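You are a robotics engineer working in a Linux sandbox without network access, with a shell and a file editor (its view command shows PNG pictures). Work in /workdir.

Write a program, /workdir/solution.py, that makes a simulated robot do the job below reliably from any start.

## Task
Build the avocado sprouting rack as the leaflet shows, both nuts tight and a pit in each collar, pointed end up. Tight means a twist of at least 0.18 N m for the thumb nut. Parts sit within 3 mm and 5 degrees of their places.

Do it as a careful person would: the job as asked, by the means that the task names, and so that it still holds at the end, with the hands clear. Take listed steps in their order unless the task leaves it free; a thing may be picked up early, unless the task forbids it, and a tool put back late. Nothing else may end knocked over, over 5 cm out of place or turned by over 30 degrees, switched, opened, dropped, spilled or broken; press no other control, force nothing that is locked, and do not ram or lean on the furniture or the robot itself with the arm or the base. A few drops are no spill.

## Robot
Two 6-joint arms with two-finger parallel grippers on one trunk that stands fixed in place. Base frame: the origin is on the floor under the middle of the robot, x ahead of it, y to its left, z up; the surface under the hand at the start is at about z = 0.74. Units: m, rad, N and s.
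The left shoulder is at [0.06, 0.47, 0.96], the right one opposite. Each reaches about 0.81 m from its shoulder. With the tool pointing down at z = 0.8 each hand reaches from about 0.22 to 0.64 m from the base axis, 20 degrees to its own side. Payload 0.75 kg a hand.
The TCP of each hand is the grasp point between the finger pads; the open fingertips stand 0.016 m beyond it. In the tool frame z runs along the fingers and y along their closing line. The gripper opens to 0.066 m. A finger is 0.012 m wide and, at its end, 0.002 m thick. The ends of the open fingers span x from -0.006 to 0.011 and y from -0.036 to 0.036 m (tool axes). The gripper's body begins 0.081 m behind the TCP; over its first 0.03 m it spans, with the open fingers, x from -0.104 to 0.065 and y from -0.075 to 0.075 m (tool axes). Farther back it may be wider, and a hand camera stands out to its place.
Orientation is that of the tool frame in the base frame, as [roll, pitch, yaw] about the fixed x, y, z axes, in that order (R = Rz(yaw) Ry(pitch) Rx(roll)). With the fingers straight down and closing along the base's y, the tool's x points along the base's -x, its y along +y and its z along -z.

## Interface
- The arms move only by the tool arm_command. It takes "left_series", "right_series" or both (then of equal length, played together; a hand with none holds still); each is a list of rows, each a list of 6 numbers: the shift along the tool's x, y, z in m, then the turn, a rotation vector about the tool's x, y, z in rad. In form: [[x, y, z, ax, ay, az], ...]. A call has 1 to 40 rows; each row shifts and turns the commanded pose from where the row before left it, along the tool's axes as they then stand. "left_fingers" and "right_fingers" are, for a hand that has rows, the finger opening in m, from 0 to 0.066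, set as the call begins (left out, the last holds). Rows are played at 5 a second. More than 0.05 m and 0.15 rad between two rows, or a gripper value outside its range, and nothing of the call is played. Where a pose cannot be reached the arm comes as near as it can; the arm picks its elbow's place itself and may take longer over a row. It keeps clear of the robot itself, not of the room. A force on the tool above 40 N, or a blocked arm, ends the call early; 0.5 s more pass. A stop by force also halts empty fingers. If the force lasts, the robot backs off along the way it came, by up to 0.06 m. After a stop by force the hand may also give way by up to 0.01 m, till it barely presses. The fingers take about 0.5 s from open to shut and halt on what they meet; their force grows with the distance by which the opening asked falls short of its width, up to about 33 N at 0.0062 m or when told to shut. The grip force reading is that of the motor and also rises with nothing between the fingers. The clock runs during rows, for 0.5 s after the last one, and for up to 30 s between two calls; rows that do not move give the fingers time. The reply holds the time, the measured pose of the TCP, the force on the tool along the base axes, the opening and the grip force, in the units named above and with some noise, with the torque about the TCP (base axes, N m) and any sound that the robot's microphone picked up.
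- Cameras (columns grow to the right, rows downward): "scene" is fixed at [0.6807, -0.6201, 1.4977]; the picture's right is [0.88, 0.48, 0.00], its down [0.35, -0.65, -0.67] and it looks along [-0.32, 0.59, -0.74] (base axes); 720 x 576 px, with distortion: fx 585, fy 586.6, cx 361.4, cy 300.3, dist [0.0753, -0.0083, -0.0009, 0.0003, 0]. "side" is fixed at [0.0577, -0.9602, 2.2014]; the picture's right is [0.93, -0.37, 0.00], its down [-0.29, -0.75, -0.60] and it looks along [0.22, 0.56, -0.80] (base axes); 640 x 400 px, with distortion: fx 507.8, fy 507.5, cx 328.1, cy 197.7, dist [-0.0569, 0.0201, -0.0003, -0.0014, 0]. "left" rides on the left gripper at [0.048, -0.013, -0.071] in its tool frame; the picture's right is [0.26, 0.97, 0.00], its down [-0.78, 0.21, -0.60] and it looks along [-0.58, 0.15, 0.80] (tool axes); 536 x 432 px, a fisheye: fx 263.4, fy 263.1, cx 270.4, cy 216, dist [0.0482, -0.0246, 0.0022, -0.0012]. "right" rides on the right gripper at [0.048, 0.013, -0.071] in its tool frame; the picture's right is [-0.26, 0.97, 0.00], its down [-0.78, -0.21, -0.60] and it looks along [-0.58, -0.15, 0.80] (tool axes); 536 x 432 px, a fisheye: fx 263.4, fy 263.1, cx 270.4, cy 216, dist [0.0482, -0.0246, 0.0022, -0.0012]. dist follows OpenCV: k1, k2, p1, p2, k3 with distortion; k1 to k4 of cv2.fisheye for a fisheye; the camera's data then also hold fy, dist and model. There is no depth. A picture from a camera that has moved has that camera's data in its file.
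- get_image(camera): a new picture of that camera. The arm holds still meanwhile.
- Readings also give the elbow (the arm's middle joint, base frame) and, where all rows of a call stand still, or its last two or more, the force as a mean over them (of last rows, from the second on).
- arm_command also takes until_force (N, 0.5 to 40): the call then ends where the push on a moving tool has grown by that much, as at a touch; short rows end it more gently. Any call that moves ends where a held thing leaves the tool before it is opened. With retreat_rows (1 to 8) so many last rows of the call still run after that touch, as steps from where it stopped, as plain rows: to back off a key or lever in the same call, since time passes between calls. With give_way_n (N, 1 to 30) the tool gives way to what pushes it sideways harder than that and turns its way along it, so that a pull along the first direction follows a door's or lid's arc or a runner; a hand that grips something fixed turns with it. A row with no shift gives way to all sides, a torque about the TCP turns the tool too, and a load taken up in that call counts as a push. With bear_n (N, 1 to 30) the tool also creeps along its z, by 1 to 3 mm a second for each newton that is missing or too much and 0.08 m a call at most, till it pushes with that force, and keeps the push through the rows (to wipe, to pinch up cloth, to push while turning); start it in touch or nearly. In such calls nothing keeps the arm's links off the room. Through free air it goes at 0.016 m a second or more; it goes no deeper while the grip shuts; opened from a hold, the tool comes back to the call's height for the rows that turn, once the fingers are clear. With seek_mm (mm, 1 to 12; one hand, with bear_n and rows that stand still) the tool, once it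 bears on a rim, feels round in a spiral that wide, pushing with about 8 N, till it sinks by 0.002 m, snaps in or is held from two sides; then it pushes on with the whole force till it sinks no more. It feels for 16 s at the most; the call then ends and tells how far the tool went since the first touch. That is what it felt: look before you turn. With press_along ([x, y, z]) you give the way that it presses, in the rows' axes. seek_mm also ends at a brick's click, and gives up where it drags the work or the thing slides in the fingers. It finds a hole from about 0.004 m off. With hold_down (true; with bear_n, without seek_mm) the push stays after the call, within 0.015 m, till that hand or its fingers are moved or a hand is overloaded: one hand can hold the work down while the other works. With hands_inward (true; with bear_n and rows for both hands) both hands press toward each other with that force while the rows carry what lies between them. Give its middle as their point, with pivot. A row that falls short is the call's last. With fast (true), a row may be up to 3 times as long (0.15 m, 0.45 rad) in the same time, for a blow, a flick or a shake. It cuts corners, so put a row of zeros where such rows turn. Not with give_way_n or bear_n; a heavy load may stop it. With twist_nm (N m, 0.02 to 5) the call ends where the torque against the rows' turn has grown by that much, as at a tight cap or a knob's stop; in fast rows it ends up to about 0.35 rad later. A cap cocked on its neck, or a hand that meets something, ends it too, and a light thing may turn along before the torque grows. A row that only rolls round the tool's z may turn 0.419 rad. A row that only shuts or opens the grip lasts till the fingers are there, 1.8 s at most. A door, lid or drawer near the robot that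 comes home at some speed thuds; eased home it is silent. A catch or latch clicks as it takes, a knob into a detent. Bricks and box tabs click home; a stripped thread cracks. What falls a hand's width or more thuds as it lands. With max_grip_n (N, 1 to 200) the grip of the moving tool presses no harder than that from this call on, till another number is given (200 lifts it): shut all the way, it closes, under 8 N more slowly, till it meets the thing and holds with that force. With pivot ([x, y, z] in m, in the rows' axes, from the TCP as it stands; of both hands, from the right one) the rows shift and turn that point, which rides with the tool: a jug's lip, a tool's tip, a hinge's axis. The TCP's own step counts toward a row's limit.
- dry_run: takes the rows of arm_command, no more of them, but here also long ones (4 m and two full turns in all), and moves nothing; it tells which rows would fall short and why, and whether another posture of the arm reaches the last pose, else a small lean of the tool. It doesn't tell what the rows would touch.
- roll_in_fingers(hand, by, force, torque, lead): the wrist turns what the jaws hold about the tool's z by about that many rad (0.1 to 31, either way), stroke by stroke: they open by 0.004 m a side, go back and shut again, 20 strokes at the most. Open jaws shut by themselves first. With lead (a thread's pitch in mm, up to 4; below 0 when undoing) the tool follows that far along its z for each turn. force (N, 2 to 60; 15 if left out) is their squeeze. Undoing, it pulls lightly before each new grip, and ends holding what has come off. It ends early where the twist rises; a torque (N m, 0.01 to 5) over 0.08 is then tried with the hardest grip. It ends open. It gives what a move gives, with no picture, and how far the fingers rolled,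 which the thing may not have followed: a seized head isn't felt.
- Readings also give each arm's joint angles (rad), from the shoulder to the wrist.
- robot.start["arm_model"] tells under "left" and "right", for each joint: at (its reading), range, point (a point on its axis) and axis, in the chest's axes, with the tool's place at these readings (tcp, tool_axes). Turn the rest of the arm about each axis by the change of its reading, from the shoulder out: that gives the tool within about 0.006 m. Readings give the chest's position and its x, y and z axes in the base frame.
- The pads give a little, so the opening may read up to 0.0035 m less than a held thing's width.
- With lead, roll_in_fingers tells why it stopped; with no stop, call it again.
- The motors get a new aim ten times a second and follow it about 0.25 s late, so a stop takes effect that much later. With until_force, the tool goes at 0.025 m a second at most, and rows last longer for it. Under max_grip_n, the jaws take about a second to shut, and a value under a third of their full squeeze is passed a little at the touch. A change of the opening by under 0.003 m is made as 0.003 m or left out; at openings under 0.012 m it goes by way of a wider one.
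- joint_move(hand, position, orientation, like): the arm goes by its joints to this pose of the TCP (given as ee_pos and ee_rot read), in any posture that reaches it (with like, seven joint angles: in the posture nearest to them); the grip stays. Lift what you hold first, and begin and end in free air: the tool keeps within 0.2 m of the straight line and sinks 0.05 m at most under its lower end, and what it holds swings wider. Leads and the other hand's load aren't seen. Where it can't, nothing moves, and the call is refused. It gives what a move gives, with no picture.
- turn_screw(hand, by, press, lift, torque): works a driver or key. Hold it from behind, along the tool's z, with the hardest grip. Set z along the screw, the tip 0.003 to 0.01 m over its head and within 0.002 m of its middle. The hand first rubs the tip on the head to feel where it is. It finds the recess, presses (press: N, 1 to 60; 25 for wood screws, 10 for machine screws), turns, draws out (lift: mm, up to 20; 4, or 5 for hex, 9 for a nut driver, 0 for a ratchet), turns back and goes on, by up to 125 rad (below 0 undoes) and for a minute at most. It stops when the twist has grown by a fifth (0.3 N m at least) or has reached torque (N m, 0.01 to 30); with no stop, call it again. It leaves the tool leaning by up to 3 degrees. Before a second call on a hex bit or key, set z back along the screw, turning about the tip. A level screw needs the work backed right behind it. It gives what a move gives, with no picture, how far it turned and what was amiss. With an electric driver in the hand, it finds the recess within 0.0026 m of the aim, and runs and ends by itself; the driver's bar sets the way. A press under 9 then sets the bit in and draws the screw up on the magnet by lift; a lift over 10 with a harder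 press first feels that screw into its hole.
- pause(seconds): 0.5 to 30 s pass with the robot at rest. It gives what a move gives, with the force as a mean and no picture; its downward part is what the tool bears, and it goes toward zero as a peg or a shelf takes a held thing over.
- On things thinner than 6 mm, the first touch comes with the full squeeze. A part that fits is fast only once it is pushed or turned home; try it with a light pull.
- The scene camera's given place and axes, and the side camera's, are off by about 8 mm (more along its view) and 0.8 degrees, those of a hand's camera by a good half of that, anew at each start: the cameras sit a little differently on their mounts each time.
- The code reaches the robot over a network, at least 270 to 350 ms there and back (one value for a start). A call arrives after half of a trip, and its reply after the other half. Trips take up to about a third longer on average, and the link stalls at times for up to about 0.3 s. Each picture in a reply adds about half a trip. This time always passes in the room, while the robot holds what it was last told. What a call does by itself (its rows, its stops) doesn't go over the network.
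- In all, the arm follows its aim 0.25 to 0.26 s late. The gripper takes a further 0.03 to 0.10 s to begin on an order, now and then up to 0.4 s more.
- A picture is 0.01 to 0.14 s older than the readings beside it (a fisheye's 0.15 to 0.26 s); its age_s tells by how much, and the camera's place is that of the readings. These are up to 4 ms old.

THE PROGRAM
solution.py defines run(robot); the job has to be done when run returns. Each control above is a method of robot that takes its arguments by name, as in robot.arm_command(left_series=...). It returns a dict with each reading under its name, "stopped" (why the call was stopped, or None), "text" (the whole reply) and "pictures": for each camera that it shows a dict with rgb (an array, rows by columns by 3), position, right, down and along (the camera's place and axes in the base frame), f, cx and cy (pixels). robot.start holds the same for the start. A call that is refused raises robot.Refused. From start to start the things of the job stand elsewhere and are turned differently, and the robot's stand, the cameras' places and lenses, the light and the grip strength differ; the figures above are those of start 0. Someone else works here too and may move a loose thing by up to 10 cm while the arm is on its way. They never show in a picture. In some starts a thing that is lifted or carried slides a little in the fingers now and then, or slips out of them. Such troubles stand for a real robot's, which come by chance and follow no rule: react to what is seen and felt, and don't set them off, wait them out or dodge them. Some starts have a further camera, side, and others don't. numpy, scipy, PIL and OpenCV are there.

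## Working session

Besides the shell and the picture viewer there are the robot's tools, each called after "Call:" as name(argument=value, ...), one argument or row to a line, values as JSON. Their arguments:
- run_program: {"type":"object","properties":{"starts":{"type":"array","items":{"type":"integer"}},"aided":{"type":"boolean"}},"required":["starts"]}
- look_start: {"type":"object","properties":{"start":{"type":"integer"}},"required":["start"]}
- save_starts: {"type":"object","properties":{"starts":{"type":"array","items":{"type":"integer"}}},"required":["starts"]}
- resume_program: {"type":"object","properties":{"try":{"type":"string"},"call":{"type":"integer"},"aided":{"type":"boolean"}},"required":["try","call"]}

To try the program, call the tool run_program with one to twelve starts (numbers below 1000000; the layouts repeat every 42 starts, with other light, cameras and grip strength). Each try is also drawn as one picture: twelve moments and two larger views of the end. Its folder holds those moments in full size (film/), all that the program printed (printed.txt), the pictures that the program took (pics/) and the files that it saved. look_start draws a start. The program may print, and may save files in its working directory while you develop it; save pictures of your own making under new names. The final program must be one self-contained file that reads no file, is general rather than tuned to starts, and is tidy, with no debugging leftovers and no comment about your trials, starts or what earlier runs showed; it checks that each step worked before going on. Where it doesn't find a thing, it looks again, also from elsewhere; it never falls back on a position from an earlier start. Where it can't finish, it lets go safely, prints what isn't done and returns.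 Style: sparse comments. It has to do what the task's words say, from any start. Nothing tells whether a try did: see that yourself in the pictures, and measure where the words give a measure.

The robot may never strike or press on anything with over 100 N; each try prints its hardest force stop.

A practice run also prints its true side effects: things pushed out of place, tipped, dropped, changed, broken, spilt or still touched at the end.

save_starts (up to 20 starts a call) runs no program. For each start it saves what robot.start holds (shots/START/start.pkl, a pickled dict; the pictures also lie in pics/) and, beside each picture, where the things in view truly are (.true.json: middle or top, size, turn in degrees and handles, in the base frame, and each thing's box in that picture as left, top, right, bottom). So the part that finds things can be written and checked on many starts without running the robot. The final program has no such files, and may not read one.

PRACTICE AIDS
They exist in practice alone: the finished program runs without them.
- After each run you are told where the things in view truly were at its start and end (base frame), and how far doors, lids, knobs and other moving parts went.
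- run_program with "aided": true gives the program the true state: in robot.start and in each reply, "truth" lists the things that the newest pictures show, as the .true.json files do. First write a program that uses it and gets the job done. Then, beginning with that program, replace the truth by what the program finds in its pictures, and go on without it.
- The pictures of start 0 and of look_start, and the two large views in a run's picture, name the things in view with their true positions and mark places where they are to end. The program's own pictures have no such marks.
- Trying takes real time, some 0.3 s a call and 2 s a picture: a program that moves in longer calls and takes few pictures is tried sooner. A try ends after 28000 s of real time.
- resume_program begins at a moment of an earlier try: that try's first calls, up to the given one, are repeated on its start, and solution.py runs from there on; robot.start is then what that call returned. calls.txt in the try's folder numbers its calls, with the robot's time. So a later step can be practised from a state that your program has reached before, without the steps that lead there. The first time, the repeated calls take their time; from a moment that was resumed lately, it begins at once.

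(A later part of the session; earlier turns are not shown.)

```bash
cd /workdir; cat src/j_plan.py; cat src/f_shapes.py src/f_shapez.py
```

```text
# ---------------------------------------------------------------- planning

REACH = 0.595
PAD = np.array([3.2, 0, 10.7]) * MM
NEVER = 1e3
NUT_OPENING = 0.042

Grip = collections.namedtuple("Grip", "height force ways")
GRIPS = {POST: Grip(42, 200, 4), RAIL: Grip(9.5, 200, 1), NUT: Grip(15, 15, 24), VASE: Grip(96, 15, 24),
         COLLAR: Grip(17, 15, 24), PIT: Grip(19.5, 15, 24)}


def holds(shape, more=False):
    """Tool poses in a part's frame, one of each kind that its symmetry tells apart; more serve in tight places or after a fall."""
    height, tilts = GRIPS[shape].height * MM, (0, 10, 20, 25, 30, 35, 40, 45, 50)
    if shape is RAIL:
        places = itertools.product((-146, -66, 0, 66, 146), (-90, 90), np.arange(0, 51, 2.5) if more else tilts)
        return [tool_pose([x * MM, 0, height], heading * DEG, tilt * DEG) @ Pose(-PAD) for x, heading, tilt in places]
    ways = [(height, tilt) for tilt in tilts]
    if more:
        ways += [(shape.inside[:, 2].mean(), s * tilt) for s in (1, -1) for tilt in (15, 30, 40, 45, 50, 70, 90, 110, 130, 135, 140, 165)]
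    return [tool_pose(UP * z, 0, tilt * DEG) @ Pose(-PAD) for z, tilt in ways]


def span(shape, hold):
    """A part's width between the pads."""
    across = np.arange(-33, 33.1, 0.5) * MM
    distance = shape.distance(hold @ (PAD + across[:, None] * [0, 1, 0]), holes=shape is RAIL)
    return np.ptp(across[distance < max(distance.min(), 0) + 0.3 * MM])


def opening(width):
    return min(round(width / MM) + 16, 66) * MM


def strain(hand, pose):
    """The cost of an arm's posture: stretched, near a joint's end, or with a straight wrist."""
    q = inverse(hand, pose)
    reach = norm(pose.p - pose.R[:, 2] * HAND - shoulder(hand))
    if q is None or reach > REACH:
        return NEVER
    room = min(*(q - Q_LOW), *(Q_HIGH - q))
    return NEVER if room < 0 else (max(reach - 0.56, 0) / 0.025) ** 2 + (max(0.4 - room, 0) / 0.23) ** 2 + 0.04 * q[5] ** 2


def forearm(hand, q):
    return Thing("arm", LIMB, Pose(chain(hand, q)[1][2], rot_z(q[0]) @ rot_y(q[1] + q[2])))


def within_reach(hand, pose):
    """The pose, drawn towards the shoulder as far as the arm's length asks."""
    wrist = pose.p - pose.R[:, 2] * HAND - shoulder(hand)
    beyond = norm(wrist[:2]) - np.sqrt(max((REACH + 2 * MM) ** 2 - wrist[2] ** 2, 0))
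    return pose.shifted(-unit(wrist * [1, 1, 0]) * max(beyond, 0))


class Planner:
    def __init__(self, scene):
        self.scene, self.tried = scene, []

    def effort(self, hand, pose):
        """The cost of a pose: its strain, and its likeness to poses that ended in trouble."""
        likenesses = (np.exp(-(norm(pose.p - t.p) / 0.06) ** 2 - (3 - (pose.R * t.R).sum()) / 0.1) for t in self.tried)
        return strain(hand, pose) + sum(likenesses)

    def best_turn(self, hand, thing, pose, hold, lift):
        """The cheapest of the turns about its axis with which a hold reaches a part at a pose, and its cost."""
        turns = [upright((0, 0, 0), a) for a in np.linspace(0, 2 * np.pi, GRIPS[thing.shape].ways, endpoint=False)]
        tools = [pose @ turned @ hold for turned in turns]
        costs = [max(self.effort(hand, tool), strain(hand, tool.shifted(UP * lift))) + ((np.pi - tool.lean) / 0.6) ** 2
                 + (tool.R[2, 1] / 0.15) ** 2 if tool.lean > 2.1 else NEVER for tool in tools]
        best = (NEVER, None)
        for i in np.argsort(costs):
            if costs[i] >= min(best[0], 20):
                break
            bulk = gripper(round(opening(span(thing.shape, hold)) / MM))
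            gap = self.scene.clearance(tools[i] @ bulk.points, bulk.room, [thing])
            if gap > 1.2 * MM:
                best = min(best, (costs[i] + 3 * (max(0.012 - gap, 0) / 0.008) ** 2, turns[i]), key=lambda b: b[0])
        return best

    def delivery(self, hand, thing, hold, stops):
        """The cost of the best stop for a part that is held so, the stop, and the part's turn there."""
        best = (NEVER, None, None)
        for onward, stop in sorted(stops, key=lambda s: s[0]):
            if onward < best[0]:
                cost, turned = self.best_turn(hand, thing, stop.pose, hold, stop.fit.depth * MM + 0.012)
                lopsided = (norm(hold @ PAD * [1, 1, 0]) / 0.08) ** 2 * bool(stop.supports)
                best = min(best, (cost + lopsided + onward, stop, turned), key=lambda b: b[0])
        return best

    def ways(self, thing, stops, more):
        """Each hand and hold with the cost of the way on, the cheapest first."""
        ways = [(self.delivery(hand, thing, hold, stops)[0], hand, hold) for hand in SIDE for hold in holds(thing.shape, more)]
        return sorted(ways, key=lambda way: way[0])

    def pick(self, thing, pose, ways):
        """The cost of the best way from a pose on, its hand, and the hand's pose in the part's frame."""
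        best = (NEVER, None, None)
        for onward, hand, hold in ways:
            if onward < best[0]:
                cost, turned = self.best_turn(hand, thing, pose, hold, 0.025)
                best = min(best, (cost + onward, hand, turned and turned @ hold), key=lambda b: b[0])
        return best

    def stops(self, thing, seat, more):
        """The seat, and places to stand a part or to lay it down on the way, each with the cost of the way on."""
        stops = [(0, seat)]
        stages = [([seat.pose.R], 4, more and thing.shape is RAIL)] + [(on_side(30), 2, True)] * (more and thing.shape is not RAIL)
        for turns, count, odd in stages:
            ways = self.ways(thing, stops, odd)
            spots = [spot for R in turns for spot in self.scene.spots(thing, R, count)]
            stops += [stop for stop in ((4 + self.pick(thing, spot.pose, ways)[0], spot) for spot in spots) if stop[0] < NEVER]
        return stops

    def plan(self, things, seat):
        """Which of some parts to take to a seat, the hand and its hold, and the stops on the way."""
        things = sorted(things, key=lambda thing: norm(thing.pose.p - seat.pose.p))
        in_the_way = [thing for thing in things if thing.shape.distance(seat.pose.inv @ thing.hull, holes=False).min() < 2 * MM]
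        for more, thing in itertools.product((False, True), in_the_way or things):
            if more or thing.pose.lean < 0.35:
                stops = self.stops(thing, seat, more)
                cost, hand, hold = self.pick(thing, thing.pose, self.ways(thing, stops, more))
                if hand:
                    say(f'pick {thing.kind} by {hand} cost {cost:.1f} tilt {180 - hold.lean / DEG:.0f} heading {(thing.pose @ hold).yaw / DEG % 360 - 180:.0f} lean {thing.pose.lean / DEG:.0f}')  # dev
                    return thing, hand, hold, stops
        raise Failed(f"no hand can bring a {name(seat.kind)} to its place" if things else f"a {name(seat.kind)} is missing")

    def onward(self, arm, seat, direct):
        """Stops that a hand can get to with what it holds; at worst places to put it down as it hangs."""
        for more in (False, True):
            stops = self.stops(arm.held, seat, more)[not direct:]
            if self.delivery(arm.hand, arm.held, arm.hold, stops)[1]:
                return stops
        spots = [spot for a in range(0, 360, 45) for spot in self.scene.spots(arm.held, rot_z(a * DEG) @ arm.held.pose.R, 3)]
        drop = max(arm.held.hull[:, 2].min() - (arm.pose @ arm.body.shape.points)[:, 2].min() + 4 * MM, 0)
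        return [(0, Spot(spot.pose.shifted(UP * drop))) for spot in spots]

    def stroke(self, nut):
        """The hand that can turn a nut farthest at a time, its hold, and the headings of one clockwise stroke."""
        best, bulk = (0, None), gripper(round(NUT_OPENING / MM))
        for hand, hold in itertools.product(SIDE, holds(NUT)):
            def free(heading):
                tool = upright(nut.pose.p, heading) @ hold
                return strain(hand, tool) < 2.5 and self.scene.clearance(tool @ bulk.points, bulk.room, [nut]) > 2 * MM

            ahead, steps = np.arctan2(*(nut.pose.p - shoulder(hand))[1::-1]), np.arange(0, 135, 5) * DEG
            headings = [*itertools.takewhile(free, ahead + steps)][::-1] + [*itertools.takewhile(free, ahead - steps)][1:]
            best = max(best, (len(headings) * hold.lean ** 3, hand, hold, headings), key=lambda b: b[0])
        if best[1] is None or len(best[3]) < 6:
            raise Failed("no hand can turn the nut")
        return best[1:]

    def route(self, arm, goal, others):
        """Joint angles that lead out, up, across and in to a pose, and by how much they fall short of the room wanted."""
        points, room = arm.bulk()

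        def gap(q):
            at = np.vstack([arm.errors.tool(q) @ points, forearm(arm.hand, q).pose @ LIMB.points[::5]])
            return self.scene.clearance(at, np.r_[room, np.zeros(len(at) - len(room))], [arm.held], others)

        @functools.cache
        def leg(pose, level, way):
            aside = (0 * UP, -0.08 * pose.R[:, 2], 0.12 * unit((shoulder(arm.hand) - pose.p) * [1, 1, 0]))[way]
            out = pose.shifted(aside)
            rise = max(self.scene.table + level - (out @ points)[:, 2].min(), 0)
            poses = [pose.shifted(aside * share) for share in np.linspace(0, 1, 5 * bool(way), endpoint=False)]
            poses += [out.shifted(UP * z) for z in np.linspace(0, rise, 1 + int(rise / 0.02 + 0.9))]
            path = [arm.errors.joints(within_reach(arm.hand, p), None) for p in poses]
            if any(q is None for q in path) or abs(np.diff(path, axis=0)).max(initial=0) > 1:
                return NEVER, path
            gaps = np.array([gap(q) for q in path])
            wanted = np.minimum(0.016, gaps[0] + 3 * MM * np.arange(len(path))) - 2 * MM
            return (wanted - gaps).max() + (NEVER if gaps.min() < min(gaps[0] - MM, MM) else 0), path

        start, best = arm.pose, (0.012, None)
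        near = norm(goal.p - start.p) < 0.03 and norm(goal.minus(start)[3:]) < 0.2
        ways = [(0, 0)] if arm.held else sorted(itertools.product(range(3), repeat=2), key=sum)
        for (out, into), level in itertools.product(ways, (0, 0.135, 0.16, 0.19, 0.22, 0.26, 0.1, 0.07)[0 if near else 1:]):
            (short, first), (shorter, last) = leg(start, level, out), leg(goal, level, into)
            if max(short, shorter) < best[0]:
                first = [arm.q] + first[1:]
                across = np.linspace(first[-1], last[-1], 2 + int(abs(first[-1] - last[-1]) @ [12, 9, 7, 4, 4, 4]))[1:-1]
                short = max(short, shorter, *((0.004 if near else 0.014) - gap(q) for q in across))
                best = min(best, (short, [*first[1:], *across, *last[::-1]]), key=lambda b: b[0])
                if short < best[0] + 1e-9: told = (level, out, into)  # dev
                if short < MM:
                    break
        if best[1] is None:
            raise NoWay(f"the {arm.hand} hand finds no free way")
        say(f'    route {arm.hand} level {told[0]} slack {-best[0] / MM:.0f} rows {len(best[1])} ways {told[1:]}')  # dev
        return best

    def viewpoint(self, arm, points, subjects=(), others=(), eyes=(), slope=30):
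        """The way to where a hand camera sees points from close by, and across the lines from other eyes."""
        mount, centre, options = arm.errors.mount, points.mean(0), []
        for dip, droop in itertools.product((15, 30, 45, 60), (-15, 0, 15)):
            level = tool_pose((0, 0, 0), 0, (54 - dip + droop) * DEG).R
            aim = np.arctan2(*(level @ mount.R[:, 2])[1::-1])
            for bearing, distance in itertools.product(np.arange(0, 360, 20) * DEG, (0.15, 0.18, 0.22, 0.28)):
                sight, R = rot_z(bearing) @ rot_y(dip * DEG)[:, 0], rot_z(bearing - aim) @ level
                pose = Pose(centre - distance * sight - R @ mount.p, R)
                alike = sum((sight @ unit(centre - eye)) ** 2 for eye in eyes)
                cost = self.effort(arm.hand, pose) + distance / 0.05 + ((dip - slope) / 20) ** 2 + abs(droop) / 40 + 4 * alike
                options.append((cost, pose))
        best, bulk = (NEVER, None), gripper(66)
        blocks = [thing for thing in self.scene.things if thing not in subjects] + list(others[:1])
        for cost, pose in sorted(options, key=lambda o: o[0]):
            if cost >= best[0]:
                break
            if self.scene.clearance(pose @ bulk.points, bulk.room, also=others) > 0.018:
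                cost += 10 * np.any([thing.hides(points, pose @ mount.p) for thing in blocks], 0).mean()
                if cost < best[0]:
                    with contextlib.suppress(NoWay):
                        short, path = self.route(arm, pose, others)
                        best = min(best, (cost + max(short - MM, 0) / MM, path), key=lambda b: b[0])
        if best[1] is None:
            raise NoWay(f"the {arm.hand} hand finds no place to look from")
        return best[1]


# ---------------------------------------------------------------- shapes

class Sweep:
    """A solid or a hole whose section, round, square or a board's, grows by a margin that changes with height."""

    def __init__(self, section, profile, x=0.0, hole=False):
        self.section, self.x, self.hole = section, x * MM, hole
        self.margin, self.z = np.array(profile, float).T * MM
        self.board = None if isinstance(section, str) else np.array(section, float) * MM

    def ring(self):
        if self.board is not None:
            half = np.vstack([self.board[::-1], self.board * [-1, 1]])
            points = np.vstack([half, -half])
            a = unit(np.roll(points, -1, 0) - points)[:, ::-1] * [1, -1]
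            b = np.roll(a, 1, 0)
            return points, (a + b) / (1 + (a * b).sum(1))[:, None]
        if self.section == "square":
            return np.zeros((4, 2)), np.array([[1.0, 1], [-1, 1], [-1, -1], [1, -1]])
        a = np.linspace(0, 2 * np.pi, 48, endpoint=False)
        return np.zeros((48, 2)), np.c_[np.cos(a), np.sin(a)] * 1.001

    def edges(self):
        """Both ends of each edge and the normals of the faces that meet in it."""
        points, outward = self.ring()
        flat = points + outward * self.margin[:, None, None] + [self.x, 0]
        corners = np.dstack([flat, np.broadcast_to(self.z[:, None], flat.shape[:2])])
        onward = np.roll(corners, -1, 1)
        faces = unit(np.cross(onward[:-1] - corners[1:], onward[1:] - corners[:-1])) * (-1 if self.hole else 1)
        cap = np.broadcast_to(UP, faces[:1].shape)
        capped = np.concatenate([-cap, faces, cap])
        rings = np.stack([corners, onward, capped[:-1], capped[1:]], 2)
        seams = np.stack([corners[:-1], corners[1:], faces, np.roll(faces, 1, 1)], 2)
        return np.concatenate([rings, seams]).reshape(-1, 4, 3)

    def distance(self, points):
        x, y, z = abs(points[..., 0] - self.x), abs(points[..., 1]), points[..., 2]
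        if self.board is not None:
            side = np.maximum(y - np.interp(x, *self.board.T), x - self.board[-1, 0])
        else:
            side = np.maximum(x, y) if self.section == "square" else np.hypot(x, y)
        side = side - np.interp(z, self.z, self.margin)
        ends = np.maximum(self.z[0] - z, z - self.z[-1])
        if self.hole:
            return np.maximum(side, ends - MM)
        return np.hypot(np.maximum(side, 0), np.maximum(ends, 0)) + np.minimum(np.maximum(side, ends), 0)


class Shape:
    """A part, standing on z = 0, with points along all its edges."""

    def __init__(self, *sweeps, spacing=2 * MM):
        self.sweeps = sweeps
        edges = np.concatenate([s.edges() for s in sweeps])
        length = norm(edges[:, 1] - edges[:, 0])
        count = np.ceil(length / spacing).astype(int)
        a, b, *normals = np.repeat(edges, count, 0).transpose(1, 0, 2)
        share = np.concatenate([(np.arange(n) + 0.5) / n for n in count])
        self.points, self.tangents, self.normals = a + share[:, None] * (b - a), unit(b - a), np.array(normals)
        self.lengths = np.repeat(length / count, count)
        self.sharp = (self.normals[0] * self.normals[1]).sum(1) < np.cos(35 * DEG)
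        self.box = np.array([self.points.min(0), self.points.max(0)])
        self.height = self.box[1, 2]
        self.hull = self.points[np.unique(self.points // (6 * MM), axis=0, return_index=True)[1]]
        inside = np.random.default_rng(0).uniform(*self.box, (3000, 3))
        self.inside = inside[self.distance(inside) < -MM][:100]

    def distance(self, points, holes=True):
        d = np.min([s.distance(points) for s in self.sweeps if not s.hole], 0)
        return np.max([d] + [-s.distance(points) for s in self.sweeps if s.hole and holes], 0)

    def outline(self, eye):
        """Indices of the points on creases that face the eye and on the silhouette."""
        front = np.einsum("kni,ni->kn", self.normals, eye - self.points) > 0
        return np.flatnonzero((front[0] != front[1]) | (self.sharp & front[0]))

    def hides(self, points, eye):
        rays, enter, leave = crossing(self.box, points, eye)
        hidden = enter < leave
        steps = enter[hidden, None] + (leave - enter)[hidden, None] * np.linspace(0, 1, 20) ** 1.5
        hidden[hidden] = (self.distance(points[hidden, None] + steps[..., None] * rays[hidden, None]) < -0.25 * MM).any(1)
        return hidden


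def crossing(box, points, eye):
    """The rays from points to the eye, and where they enter and leave a box."""
    rays = unit(eye - points)
    bounds = (box[:, None] - points) / (rays + 1e-12)
    return rays, np.maximum(bounds.min(0).max(1), 1.2 * MM), np.minimum(bounds.max(0).min(1), norm(eye - points))


class Gripper:
    """A gripper's bulk at an opening in mm: boxes, and points on them with the room that each needs."""

    BODY = np.array([[[-22, -77, -97], [30, 77, -73]], [[30, -32, -100], [66, 32, -69]], [[-104, -28, -138], [-60, 28, -94]],
                     [[-60, -25, -133], [20, 25, -97]], [[-45, -45, -245], [45, 45, -132]]]) * MM

    def __init__(self, opening):
        corners = finger_corners(opening * MM)
        rings = np.linspace(corners[:, :-1], corners[:, 1:], 4, axis=2)
        slices = np.concatenate([rings[:, :, :-1], rings[:, :, 1:]], 3).reshape(-1, 8, 3)
        self.boxes = np.concatenate([self.BODY, np.stack([slices.min(1), slices.max(1)], 1)])
        self.box = np.array([self.boxes.min((0, 1)), self.boxes.max((0, 1))])
        points = [np.linspace(rings, np.roll(rings, 1, 3), 3, endpoint=False).reshape(-1, 3)]
        for low, high in self.BODY:
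            inside = np.stack(np.meshgrid(*(np.linspace(a, b, 2 + int((b - a) / 0.016)) for a, b in zip(low, high))), -1)
            points.append(inside[((inside == low) | (inside == high)).any(-1)])
        self.points = np.concatenate(points)
        self.room = np.interp(self.points[:, 2], [-0.07, -0.02, 0.01], [7 * MM, 1.5 * MM, 0])

    def distance(self, points):
        beyond = np.maximum(self.boxes[:, 0] - points[:, None], points[:, None] - self.boxes[:, 1])
        return norm(np.maximum(beyond, 0)).min(1)

    def hides(self, points, eye):
        return np.any([np.less(*crossing(box + [[-1.5 * MM], [1.5 * MM]], points, eye)[1:]) for box in self.boxes], 0)


gripper = functools.cache(Gripper)


SLOTS = np.array([-99, -33, 33, 99])
SOCKETS = np.array([-152, 152])

# In mm, as the cameras see them: chamfers are left out.
BASE = Shape(Sweep([(164, 39), (168.2, 37.9), (171.3, 34.8), (172.4, 30.6)], [(0, 0), (0, 20.7)]),
             *(Sweep("round", [(23.5, 16), (23.5, 20.7)], x, hole=True) for x in SLOTS),
             *(Sweep("square", [(7.5, 5.5), (7.5, 20.7)], x, hole=True) for x in SOCKETS))
RAIL = Shape(Sweep([(118, 29.9), (140, 14.9), (166, 14.9), (170, 10.8)], [(0, 0.5), (0, 10.6)]),
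             *(Sweep("round", [(23, 0.5), (23, 10.6)], x, hole=True) for x in SLOTS),
             *(Sweep("round", [(3.3, 0.5), (3.3, 10.6)], x, hole=True) for x in SOCKETS))
POST = Shape(Sweep("square", [(6.8, 0.3), (6.8, 15), (9.8, 15), (9.8, 74.3)]), Sweep("round", [(2.5, 74.3), (2.5, 96)]))
LIMB = Shape(Sweep("round", [(40, 0), (40, 320)]), spacing=40 * MM)
HOLDER = Shape(Sweep([(60, 20), (60.1, 19.9)], [(0, -4), (0, 15)]))
NUT = Shape(Sweep("round", [(8.3, 0), (8.3, 7.2), (12.2, 7.2), (12.2, 19.7)]), Sweep("round", [(3.1, 0), (3.1, 19.7)], hole=True))
VASE = Shape(Sweep("round", [(21.9, 0), (21.9, 109.7)]), Sweep("round", [(19.8, 5), (19.8, 109.7)], hole=True))
COLLAR = Shape(Sweep("round", [(17.4, 0), (17.4, 8.2), (27.5, 8.2), (27.5, 19.6)]),
               Sweep("round", [(12.7, 0), (12.7, 10), (21.2, 19.6)], hole=True))
PIT = Shape(Sweep("round", [(7, 0), (12.4, 2.5), (15.5, 7), (17.1, 12), (17.5, 18), (16.6, 25), (13.6, 32), (9.2, 38.5),
                            (4.8, 42.5), (1, 44.5)]))
```

```bash
cd /workdir; cat src/i_scene.py; cat dev/t_pit.py dev/hooks.py dev/t_job.py dev/build.py dev/ed.py
```

```text
# ---------------------------------------------------------------- the scene

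PARTS = {"base": 1, "rail": 1, **dict.fromkeys(COLLARS, 1), "pit": 4, "vase": 4, "post": 2, "nut": 2}
SURE, FAIR = 0.68, 0.56
SWAY = {BASE: 0.5, RAIL: 0.5, PIT: 15}
THREAD, PITCH = 6 * MM, 1 * MM

# In mm and degrees: how deep a part goes in, how true it is aimed, its play, and how far off it may be found to sit.
Fit = collections.namedtuple("Fit", "depth aim play off lean")
FITS = {POST: Fit(15, 0.7, 0.8, 4.5, 4), RAIL: Fit(21, 0.8, 0.8, 4.5, 4), NUT: Fit(4, 0.7, 1, 4.5, 15),
        VASE: Fit(77, 0.9, 0.6, 3.2, 4), COLLAR: Fit(8, 1, 1.5, 3, 4), PIT: Fit(2, 0.6, 1, 6, 45)}


class Seat:
    """Where a part goes in the rack, as a point (in mm) of each part that bears it."""

    def __init__(self, kind, anchors, thing=None):
        self.kind, self.anchors, self.thing = kind, anchors, thing
        self.fit = FITS.get(SHAPES[kind])
        self.tries, self.run, self.finished = 0, 0.0, False

    @property
    def supports(self):
        return [seat.thing for seat in self.anchors]

    @property
    def foot(self):
        return next(iter(self.anchors)).foot if self.anchors else self.thing

    @property
    def pose(self):
        points = [(seat.thing or seat).pose @ (np.array(point) * MM) for seat, point in self.anchors.items()]
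        along = self.foot.pose.R.T @ (points[-1] - points[0])
        yaw = np.arctan2(along[1], along[0]) if norm(along) > 0.1 else 0
        return Pose(np.mean(points, 0) - UP * min(self.run, THREAD), self.foot.pose.R @ rot_z(yaw))

    @property
    def done(self):
        return self.thing is not None and (self.finished or self.kind not in ("nut", "pit"))

    def lean(self, thing):
        return (self.pose.inv @ thing.pose).lean / DEG

    def holds(self, thing, share=1.0):
        """Whether a part sits here, within a share of what is allowed; after many tries a little more will do."""
        off, share = (self.pose.inv @ thing.middle - thing.shape.box.mean(0)) / MM, share + 0.1 * max(self.tries - 2, 0)
        height = max(off[2], 0) if thing.shape is NUT else abs(off[2])
        return max(norm(off[:2]), height) < self.fit.off * share and self.lean(thing) < self.fit.lean * share

    def take(self, thing):
        lower = (self.pose.p - thing.pose.p)[2]
        if thing.shape is NUT and abs(lower) > 2.5 * MM:
            self.run = np.clip(min(self.run, THREAD) + lower, 0, THREAD)
        if thing.shape is PIT:
            self.finished &= self.lean(thing) < 7
        else:
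            thing.pose = Pose([*thing.middle[:2], self.pose.p[2]], self.pose.R)
        self.thing, thing.seat = thing, self

    def clear(self):
        self.thing.seat = None
        self.thing, self.run, self.finished = None, 0.0, False


class Spot:
    """A place on the table where a part waits for the other hand, or for a better hold."""

    supports, fit = (), Fit(0, 3, 0, 0, 0)

    def __init__(self, pose):
        self.pose, self.tries = pose, 0


def leaflet(base):
    """The rack's seats in the order of the leaflet's steps."""
    foot = Seat("base", {}, base)
    posts = [Seat("post", {foot: (x, 0, 7.3)}) for x in SOCKETS]
    rail = Seat("rail", {post: (0, 0, 75.6) for post in posts})
    nuts = [Seat("nut", {post: (0, 0, 93.1)}) for post in posts]
    vases = [Seat("vase", {foot: (x, 0, 16.7), rail: (x, 0, -66.2)}) for x in SLOTS]
    collars = [Seat(colour, {vase: (0, 0, 102.9)}) for colour, vase in zip(COLLARS, vases)]
    pits = [Seat("pit", {collars[i]: (0, 0, 8.5)}) for i in (1, 2, 0, 3)]
    return [*posts, rail, *nuts, *vases, *collars, *pits]


def standing(thing, scale=1):
    """How far a thing that stands still may be from where it is thought to be."""
    if thing.shape is BASE:
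        return spread(0.02, 0.005)
    if thing.seat:
        play, top = thing.seat.fit.play, UP * thing.shape.height
        return spread([play, play, 0.2], [0.02, 0.02, 0.3]) if thing.shape is RAIL else spread([play, play, 0.2], [0.3, 0.3, 1.5], lever=-top)
    tilt, yaw = (0.1, 0.8) if thing.shape is RAIL else (0.3, 1.5)
    return spread([2.5 * scale, 2.5 * scale, 0.7], [tilt, tilt, yaw * scale], lever=thing.pose.p - thing.middle)


def let_go(thing, seated):
    """Ever wider spreads for how far a thing may be from where it was set down."""
    lever = thing.pose.p - thing.middle
    if not seated:
        return [spread([shift, shift, 2], [0.2, 0.2, 3], lever=lever) for shift in (2, 6)]
    if thing.shape is PIT:
        return [spread(0.8, [tilt, tilt, 0.1], lever=-UP * PIT.box[1, 0]) for tilt in (6, 15, 35)]
    return [spread([1.5, 1.5, 2], 3, lever=lever)]


class Scene:
    """What is known about the table: its height and bare places, the parts, and whatever else stands on it."""

    def __init__(self):
        self.things, self.table, self.clutter, self.bare = [], TABLE, None, None
        self.lost = [Thing(kind, SHAPES[kind], None) for kind, count in PARTS.items() for _ in range(count)]
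        self.base, self.home, self.up, self.astray = self.lost[0], None, UP, False

    @property
    def rack(self):
        return [self.base] + [thing for thing in self.things if thing.seat]

    def of(self, kind):
        return [thing for thing in self.things if thing.kind == kind]

    def bears(self, thing):
        return any(other.seat and thing in other.seat.supports for other in self.things)

    def lose(self, thing):
        say('   lost', thing.kind, (thing.pose.p / MM).round(), round(thing.support, 2), thing.seen, round(thing.tint, 2))  # dev
        if thing.seat:
            thing.seat.clear()
        if thing in self.things:
            self.things.remove(thing)
            self.lost.append(thing)

    def carry(self, change):
        for thing in self.rack:
            thing.pose = change @ thing.pose

    def level(self, pose):
        return Pose(pose.p, turn(np.cross(UP, self.up)) @ rot_z(pose.yaw))

    def rebase(self, pose):
        """Puts the base, with all that stands in it, flat on the table at a new place."""
        self.home = self.level(pose)
        self.carry(self.home.change_from(self.base.pose))

    def discover(self, views, least, kinds=PARTS):
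        """Finds lost things; the farther from where one was last, the better it has to fit."""
        def merit(thing, fit):
            return fit.merit - (0.6 * min(norm(fit.middle - thing.middle), 0.2) if thing.pose else 0)

        fallen = self.bare is not None
        for kind in kinds:
            lost = [thing for thing in self.lost if thing.kind == kind]
            if not lost:
                continue
            heights = self.table + np.array([4, 21])[:1 + (fallen and kind != "base")] * MM
            fits = find(kind, len(lost) + 3, heights, fallen, views, self.things)
            fits += [fit for thing in lost if thing.pose for fit in verify(thing, SWAY.get(thing.shape, 4), views, self.things)]
            fits = [fit for fit in fits if fit.tint > 0.15 and fit.hull[:, 2].min() > self.table - 0.008]
            for thing, fit in sorted(itertools.product(lost, fits), key=lambda pair: -merit(*pair)):
                if thing in self.lost and merit(thing, fit) > least and not overlaps(fit, self.things):
                    if fallen: say('   found', kind, (fit.pose.p / MM).round(), round(fit.pose.lean / DEG), round(fit.support, 2), round(fit.tint, 2), sorted((round(merit(thing, f), 2) for f in fits), reverse=True)[:6])  # dev
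                    thing.support, thing.tint, thing.seen = fit.support, fit.tint, fit.seen  # dev
                    if thing is self.base and fallen:
                        self.rebase(fit.pose)
                    else:
                        thing.pose = fit.pose
                    self.lost.remove(thing)
                    self.things.append(thing)

    def map(self, views, landmarks):
        """Takes the table's height and slope from the parts, and notes what else stands on it."""
        rows = [np.array([t.pose.p for t in self.things if t.shape is shape]).reshape(-1, 3) for shape in (COLLAR, PIT)]
        x, _, z = np.vstack([row - row.sum(0) / max(len(row), 1) for row in rows]).T
        self.up = unit(np.cross([1, 0, x @ z / (x @ x + 0.01)], self.base.pose.R[:, 0]))
        self.up, self.table = self.up * np.sign(self.up[2]), self.base.pose.p[2] - 0.3 * MM
        self.rebase(self.base.pose)
        for pit in self.of("pit"):
            pit.pose = self.level(pit.pose).shifted(pit.middle - self.level(pit.pose) @ PIT.box.mean(0))
        for a, b in itertools.combinations([post.pose.p for post in self.of("post")], 2):
            if abs(norm(b - a) - 0.08) < 4 * MM and min(a[2], b[2]) > self.table + 6 * MM:
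                self.things.append(Thing("holder", HOLDER, upright((a + b) / 2, np.arctan2(*(b - a)[1::-1]))))
        apart = np.min([t.shape.distance(t.pose.inv @ landmarks, holes=False) for t in self.things], 0) > 0.015
        high = landmarks[apart & (landmarks[:, 2] > self.table + 0.025) & (landmarks[:, 0] > 0.35)]
        self.clutter = KDTree(high[KDTree(high).query(high, 4)[0][:, -1] < 0.04])
        bare = cv2.blur(likeness("table", grid(*BENCH, self.table), views), (3, 3)) > 0.35
        self.bare = cv2.distanceTransform(np.pad(np.uint8(bare), 1), cv2.DIST_L2, 5)[1:-1, 1:-1] * CELL

    def match(self, view, pivot, start, root):
        """How the rack has to be moved to fit a view, or None; notes whether the view shows that it is elsewhere."""
        rack = Sketch([thing for thing in self.rack if thing.shape is not VASE], pivot, view, self.things)
        rack.pose = start @ rack.pose
        search(rack, [view], root)
        refine({rack: root}, [view])
        change, fits = rack.pose.change_from(Pose(pivot)), rack.support > 0.38
        say(f'      align {root[0, 0] / MM:.1f} {rack.support:.2f}/{rack.seen}', ((change @ pivot - pivot) / MM).round(1), (turn_of(change.R) / DEG).round(1), ((self.base.pose.p - self.home.p) / MM).round(1))  # dev
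        self.astray = rack.seen >= 160 and not fits
        return change if rack.seen >= 40 and fits else None

    def align(self, views, pivot):
        """Shifts the rack to where the first view shows it, and the other views till they agree."""
        for scale, trust in ((1, 0.2), (4, 1)):
            root = spread([2.5 * scale, 2.5 * scale, 1.5], [0.02, 0.02, 0.5 * scale])
            if change := self.match(views[0], pivot, self.home.change_from(self.base.pose), root):
                self.carry(change)
                self.home = self.home.plus(trust * self.base.pose.minus(self.home))
            if not self.astray:
                break
        for view in views[1:]:
            if not self.astray and (change := self.match(view, pivot, Pose(), spread(3, 0.4))):
                view.pose = change.inv @ view.pose

    def fit(self, roots, views):
        """Updates those of the things that the pictures show; seated ones are sought round their seats."""
        before, views = {thing: thing.pose for thing in roots}, [copy.copy(view) for view in views]
        for thing, root in roots.items():
            if thing.seat:
                thing.pose = thing.seat.pose
            search(thing, views, root, self.things)
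        refine(roots, views, self.things)
        for thing in roots:
            thing.tint = tint(thing, views, self.things)
        show(roots, before, views, self.things)  # dev
        for thing in roots:
            if not thing.present or thing is self.base:
                thing.pose = before[thing]

    def locate(self, thing, roots, views, supports=()):
        """Fits a thing and what bears it, over ever wider spreads till the fit is good; False where it is not there."""
        if supports or thing in self.rack:
            views = [copy.copy(view) for view in views]
            self.align(views, thing.middle)
        start, best = thing.pose, (0, None)
        for root in roots:
            thing.pose = start
            self.fit({**{support: standing(support) for support in supports}, thing: root}, views)
            if thing.present and thing.support > best[0] + 0.04:
                best = thing.support, thing.pose, thing.seen, thing.tint
            if best[0] > 0.56:
                break
        if best[1]:
            thing.support, thing.pose, thing.seen, thing.tint = best
        return bool(best[1])

    def review(self, things, views):
        """Takes things for lost that pictures ought to show and don't, and for loose where they sit askew."""
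        for thing in things:
            close, seat = [view for view in nearest(views, thing.middle, 4) if norm(view.pose.p - thing.middle) < 0.35], thing.seat
            if len(close) >= 2:
                found = self.locate(thing, let_go(thing, True) if seat else [standing(thing)], close, seat.supports if seat else ())
                if seat: report('  review', thing, seat)  # dev
                if thing.gone:
                    self.lose(thing)
                elif seat and found and seat.holds(thing, 1.25):
                    seat.take(thing)
                elif seat and found and thing.shape is not NUT:
                    seat.clear()

    def clearance(self, points, room=0, without=(), also=()):
        """The least distance, up to 4 cm, from points to anything, lost things at their last places included."""
        gap = np.minimum(points[:, 2] - self.table, 0.04)
        if self.clutter is not None:
            gap = np.minimum(gap, self.clutter.query(points, distance_upper_bound=0.06)[0] - 0.015)
        for thing in [t for t in self.things + self.lost if t.pose and t not in without] + list(also):
            local = thing.pose.inv @ points
            near = (abs(local - np.clip(local, *thing.shape.box)) < 0.04).all(1)
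            if near.any():
                gap[near] = np.minimum(gap[near], thing.shape.distance(local[near]))
        return (gap - room).min()

    def spots(self, thing, R, count):
        """Bare places for a thing that is turned so, as close as can be to both shoulders."""
        def free(place):
            foot = (outline + place) * [1, 1, 0] + UP * (self.table + 0.01)
            cells = np.clip((foot[:, :2] - BENCH[0]) / CELL + 0.5, 0, np.array(self.bare.shape) - 1).astype(int)
            return self.bare[tuple(cells.T)].min() > 0.018 and all(t.distance(foot).min() > 0.025 for t in self.things if t is not thing)

        outline, places = resting(thing.shape, R, 0 * UP) @ thing.shape.hull, grid(*BENCH, self.table)[::3, ::3][self.bare[::3, ::3] > 0.028]
        far = np.max([norm(places - shoulder(hand)) for hand in SIDE], 0)
        found = []
        for place in places[np.argsort(np.maximum(far, 0.6) + 0.2 * abs(places[:, 0] - 0.35) + 0.1 * abs(places[:, 1]))]:
            if len(found) < count and all(norm(place - other) > 0.04 for other in found) and free(place):
                found.append(place)
        return [Spot(resting(thing.shape, R, place)) for place in found]


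class Lab(Job):
    rng=np.random.default_rng(sum(map(ord,os.getcwd())));F=(19.5,15,5,1)
    def fetch(s,seat):
        if seat.kind=='pit':
            c=s.rng.choice;Lab.F=(c([19.5,22]),c([15,200]),c([3,7]),c([0,1]));GRIPS[PIT]=Grip(float(Lab.F[0]),int(Lab.F[1]),24);say('FACTORS',*Lab.F)
        Job.fetch(s,seat)
    def bed(s,arm,seat,goal,watcher):
        foot=np.zeros((1,3));thing=arm.held;report('  hover',thing,seat)
        s.align(arm,seat,goal,7*MM,watcher,foot);report('  near',thing,seat)
        arm.settle(goal(3*MM),seat.fit.aim*MM,arm.hold.inv@foot);b=goal(0)
        tell=lambda w:say('    '+w,((arm.pose@PAD-b@PAD)/MM).round(1),(arm.pose.minus(b)[3:]/DEG).round(1),arm.reading('contact_force'),arm.width)
        arm.move(b,.003,free=False);tell('down')
        arm.press(Lab.F[2],Lab.F[3]*.14*np.sin(np.r_[0,0,np.linspace(0,4*np.pi,21),0]) if Lab.F[3] else [0]*6);tell('pressed')
        arm.relax();tell('relaxed')
        s.look(watcher or arm);report('  before',thing,seat)
def run(robot):
    DEV.out=open('out.txt','w');DEV.t0=time.time();DEV.robot=Recorder(robot);job=Lab(DEV.robot)
    try:
        job.build();verdict(job)
        if not job.first_open():
            say('EXTRA');job.troubles=TROUBLES-4
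            for seat in job.seats[-4:]*3:
                if job.rig.last['t']>3100 or job.first_open(): break
                seat.clear();seat.tries=0
                try: job.fetch(seat)
                except Failed as f: say('TROUBLE',f);job.recover(f)
                job.build()
    except Exception: say(traceback.format_exc());print(traceback.format_exc()[-100:])
    try: job.wind_up();verdict(job)
    except Exception: say(traceback.format_exc());print(traceback.format_exc()[-100:])
    say('END',job.rig.last['t'],round(time.time()-DEV.t0),round(time.process_time()))
import pickle,os,time,sys,traceback
np.set_printoptions(precision=4,suppress=True,linewidth=200)
class DEV: out=None;robot=None;n=0;t0=time.time();last=None;truths=[]
def say(*a):
    if DEV.out: print(*a,file=DEV.out,flush=True)
class Recorder:
    def __init__(s,robot,n=0):
        s._r=robot; s.start=robot.start; s.Refused=robot.Refused; s.n=n; s.f=open('calls.log','w')
    def __getattr__(s,n):
        def f(**k):
            r=getattr(s._r,n)(**k); s.n+=1
            if n=='get_image' and r.get('truth'): DEV.truths=(DEV.truths+[r['truth']])[-4:]
            if n!='get_image': print(s.n,n,{a:(len(b) if 'series' in a else b) for a,b in k.items()},'|',' '.join(l for l in r['text'].split('\n') if not l.startswith(('chest','left_elbow','right_elbow')) and 'allow a turn' not in l),file=s.f,flush=True)
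            extra=[l for l in r['text'].split('\n') if n!='get_image' and not l.startswith(('chest','left_','right_','t:','stops so far')) and 'allow a turn' not in l]
            if r.get('stopped') or extra: say(f'   [#{s.n} {n}]',r.get('stopped'),extra)
            return r
        return f
def _names(): return {k:v for k,v in globals().items() if isinstance(v,Shape) or (isinstance(v,type) and v.__module__==Pose.__module__)}
class _P(pickle.Pickler):
    def persistent_id(s,o):
        if isinstance(o,Recorder): return 'robot'
        if isinstance(o,Gripper): return 'gripper'
        if isinstance(o,(Shape,type)):
            for k,v in _names().items():
                if v is o: return k
class _U(pickle.Unpickler):
    def persistent_load(s,k): return DEV.robot if k=='robot' else gripper(66) if k=='gripper' else globals().get(k,Job)
def dump(o,path):
    with open(path,'wb') as f:_P(f).dump(o)
def undump(path): return _U(open(path,'rb')).load()
def checkpoint(job):
    if not DEV.robot: return
    os.makedirs('ck',exist_ok=True);dump(job,f'ck/{DEV.robot.n}.pkl');say(f'--- checkpoint {DEV.robot.n} t={job.rig.last["t"]} real={time.time()-DEV.t0:.0f}')
def overlay(v,things,others,size=400,gamma=.7,centre=None,radius=None):
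    t=things[-1];c=t.middle if centre is None else centre;r=radius or norm(t.shape.box[1]-t.shape.box[0])/2+.008
    uv=v.project(c+r*np.r_[np.eye(3),-np.eye(3)])
    lo=np.maximum(uv.min(0),0);hi=np.minimum(uv.max(0),[536,432]);c=(lo+hi)/2;s=size/max((hi-lo).max(),20)
    A=np.float32([[s,0,size/2-s*c[0]],[0,s,size/2-s*c[1]]])
    im=cv2.warpAffine((255*(v.rgb/255)**gamma).astype(np.uint8),A,(size,size),flags=cv2.INTER_CUBIC)
    for t in things:
        o=t.outline(v,others)
        if len(o[0])==0: continue
        e=t.edges(v,o,3);off,st=e.nearest()
        for p,g in zip((e.at-c)*s+size/2,st*np.exp(-off**2)): cv2.circle(im,(int(round(p[0])),int(round(p[1]))),1,(0,255,0) if g>.4 else (255,0,60),-1)
    return im
def show(roots,before,views,things):
    if not DEV.robot: return
    n=DEV.robot.n;os.makedirs('ov',exist_ok=True)
    r=lambda v:' '.join(f'{x:.1f}' for x in v)
    say(f'      fit#{n}',' | '.join(f'{t.kind} {t.support:.2f}/{t.seen}/{t.tint:.2f} [{r((t.middle-before[t]@t.shape.box.mean(0))/MM)}] [{r(t.pose.minus(before[t])[3:]/DEG)}]' for t in roots))
    cv2.imwrite(f'ov/{n}.jpg',np.hstack([overlay(v,list(roots),things) for v in views[:4]])[...,::-1])
    W=[copy.copy(v) for v in views]
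    for v in W: v.rgb=v.rgb.astype(np.uint8)
    dump((roots,before,W,things),f'ov/{n}.pkl')
_send=Arm.send
def _logged(s,orders,*a,**k):
    q0,o0=s.q,s.order;r=_send(s,orders,*a,**k)
    if DEV.robot:
        with open('servo.log','a') as f: print(DEV.robot.n,int(s.hand=='left'),len(orders),int(s.held is not None),sys._getframe(1).f_code.co_name,*(f'{x:.5f}' for x in np.r_[q0,o0,orders[max(len(orders)-4,0)],s.order,s.q]),file=f)
    return r
Arm.send=_logged
WORD={'base':'base','rail':'rail','post':'post','nut':'nut','vase':'vase','pit':'avocado','red':'red','blue':'blue','white':'white','yellow':'yellow'}
def true_of(thing):
    for T in DEV.truths[::-1]:
        T=T['things'] if isinstance(T,dict) else T
        c=[t for t in T if WORD[thing.kind] in t['name'] and norm(np.array(t['centre'])-thing.middle)<.03]
        if c: return min(c,key=lambda t:norm(np.array(t['centre'])-thing.middle))
def report(label,thing,stop):
    rel=stop.pose.inv@thing.pose;off=(stop.pose.inv@thing.middle-thing.shape.box.mean(0))/MM;t=true_of(thing);more=''
    if t:
        more=f"true tilt {t['tilt']} z {t['centre'][2]}"
        for s in stop.supports:
            u=true_of(s)
            if u and s.shape in (VASE,COLLAR): more+=f" off {np.round(1e3*(np.array(t['centre'])-u['centre'])[:2])} its tilt {u['tilt']}"
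    say(label,thing.kind,'off',off.round(1),f'lean {rel.lean/DEG:.1f}',(rel.R[:2,2]/DEG).round(1),'holds' if not stop.supports or stop.holds(thing) else 'ASKEW',more)
def verdict(job):
    T={}
    for c in ('left','right','scene'):
        r=job.rig.call('get_image',camera=c).get('truth') or []
        for t in (r['things'] if isinstance(r,dict) else r): T[t['name'],tuple(np.round(t['centre'],2))]=t
    T=list(T.values());B=[t for t in T if 'base' in t['name']];R=[t for t in T if 'rail' in t['name']]
    if not B: return
    b=upright(B[0]['centre'],B[0]['yaw']*DEG);rows=[]
    for t in sorted(T,key=lambda t:(t['name'].split()[-1],-t['centre'][1])):
        p=(b.inv@np.array(t['centre']))/MM;x=min([*SLOTS,*SOCKETS,0],key=lambda x:abs(x-p[0]))
        rows.append(f"{t['name'].split()[-1][:3]}{x}:{p[0]-x:.0f},{p[1]:.0f},z{t['centre'][2]*1e3:.0f},t{t['tilt']}")
    say('VERDICT',' '.join(rows))
def begin(robot):
    DEV.out=open('out.txt','w');DEV.t0=time.time()
    if robot.start['t']>0:
        tr,n=open('/workdir/dev/resume.txt').read().split();DEV.robot=Recorder(robot,int(n));job=undump(f'/workdir/runs/{tr}/ck/{n}.pkl');job.rig.last={**job.rig.last,**robot.start};job.troubles=0
    else: DEV.robot=Recorder(robot);job=Job(DEV.robot)
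    return job
def run(robot):
    job=begin(robot)
    try: job.build()
    except Exception: say(traceback.format_exc());print(traceback.format_exc()[-100:])
    try: job.wind_up();verdict(job)
    except Exception: say(traceback.format_exc());print(traceback.format_exc()[-100:])
    say('END',job.rig.last['t'],round(time.time()-DEV.t0),round(time.process_time()))
"""build.py [devfile]: src/*.py + dev/hooks.py + tail -> solution.py; `build.py final` strips the dev lines"""
import glob,sys
s=''.join(open(f).read() for f in sorted(glob.glob('/workdir/src/*.py'))).rstrip()+'\n'
hooks=open('/workdir/dev/hooks.py').read()
open('/workdir/dev/sol.py','w').write(s+'\n\n'+hooks)
if sys.argv[1:]==['final']: s=''.join(l for l in s.splitlines(True) if not l.rstrip().endswith('# dev'))
else: s+='\n\n'+hooks+''.join('\n\n'+open(f).read() for f in (sys.argv[1:] or ['/workdir/dev/t_job.py']))
open('/workdir/solution.py','w').write(s)
def sub(p,old,new,n=1):
    s=open(p).read();assert s.count(old)>=1,(p,old);assert n!=1 or s.count(old)==1,(p,old,s.count(old));open(p,'w').write(s.replace(old,new))
def between(p,a,b,new):
    s=open(p).read();i=s.index(a);j=s.index(b,i) if b else len(s);open(p,'w').write(s[:i]+new+s[j:])
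```

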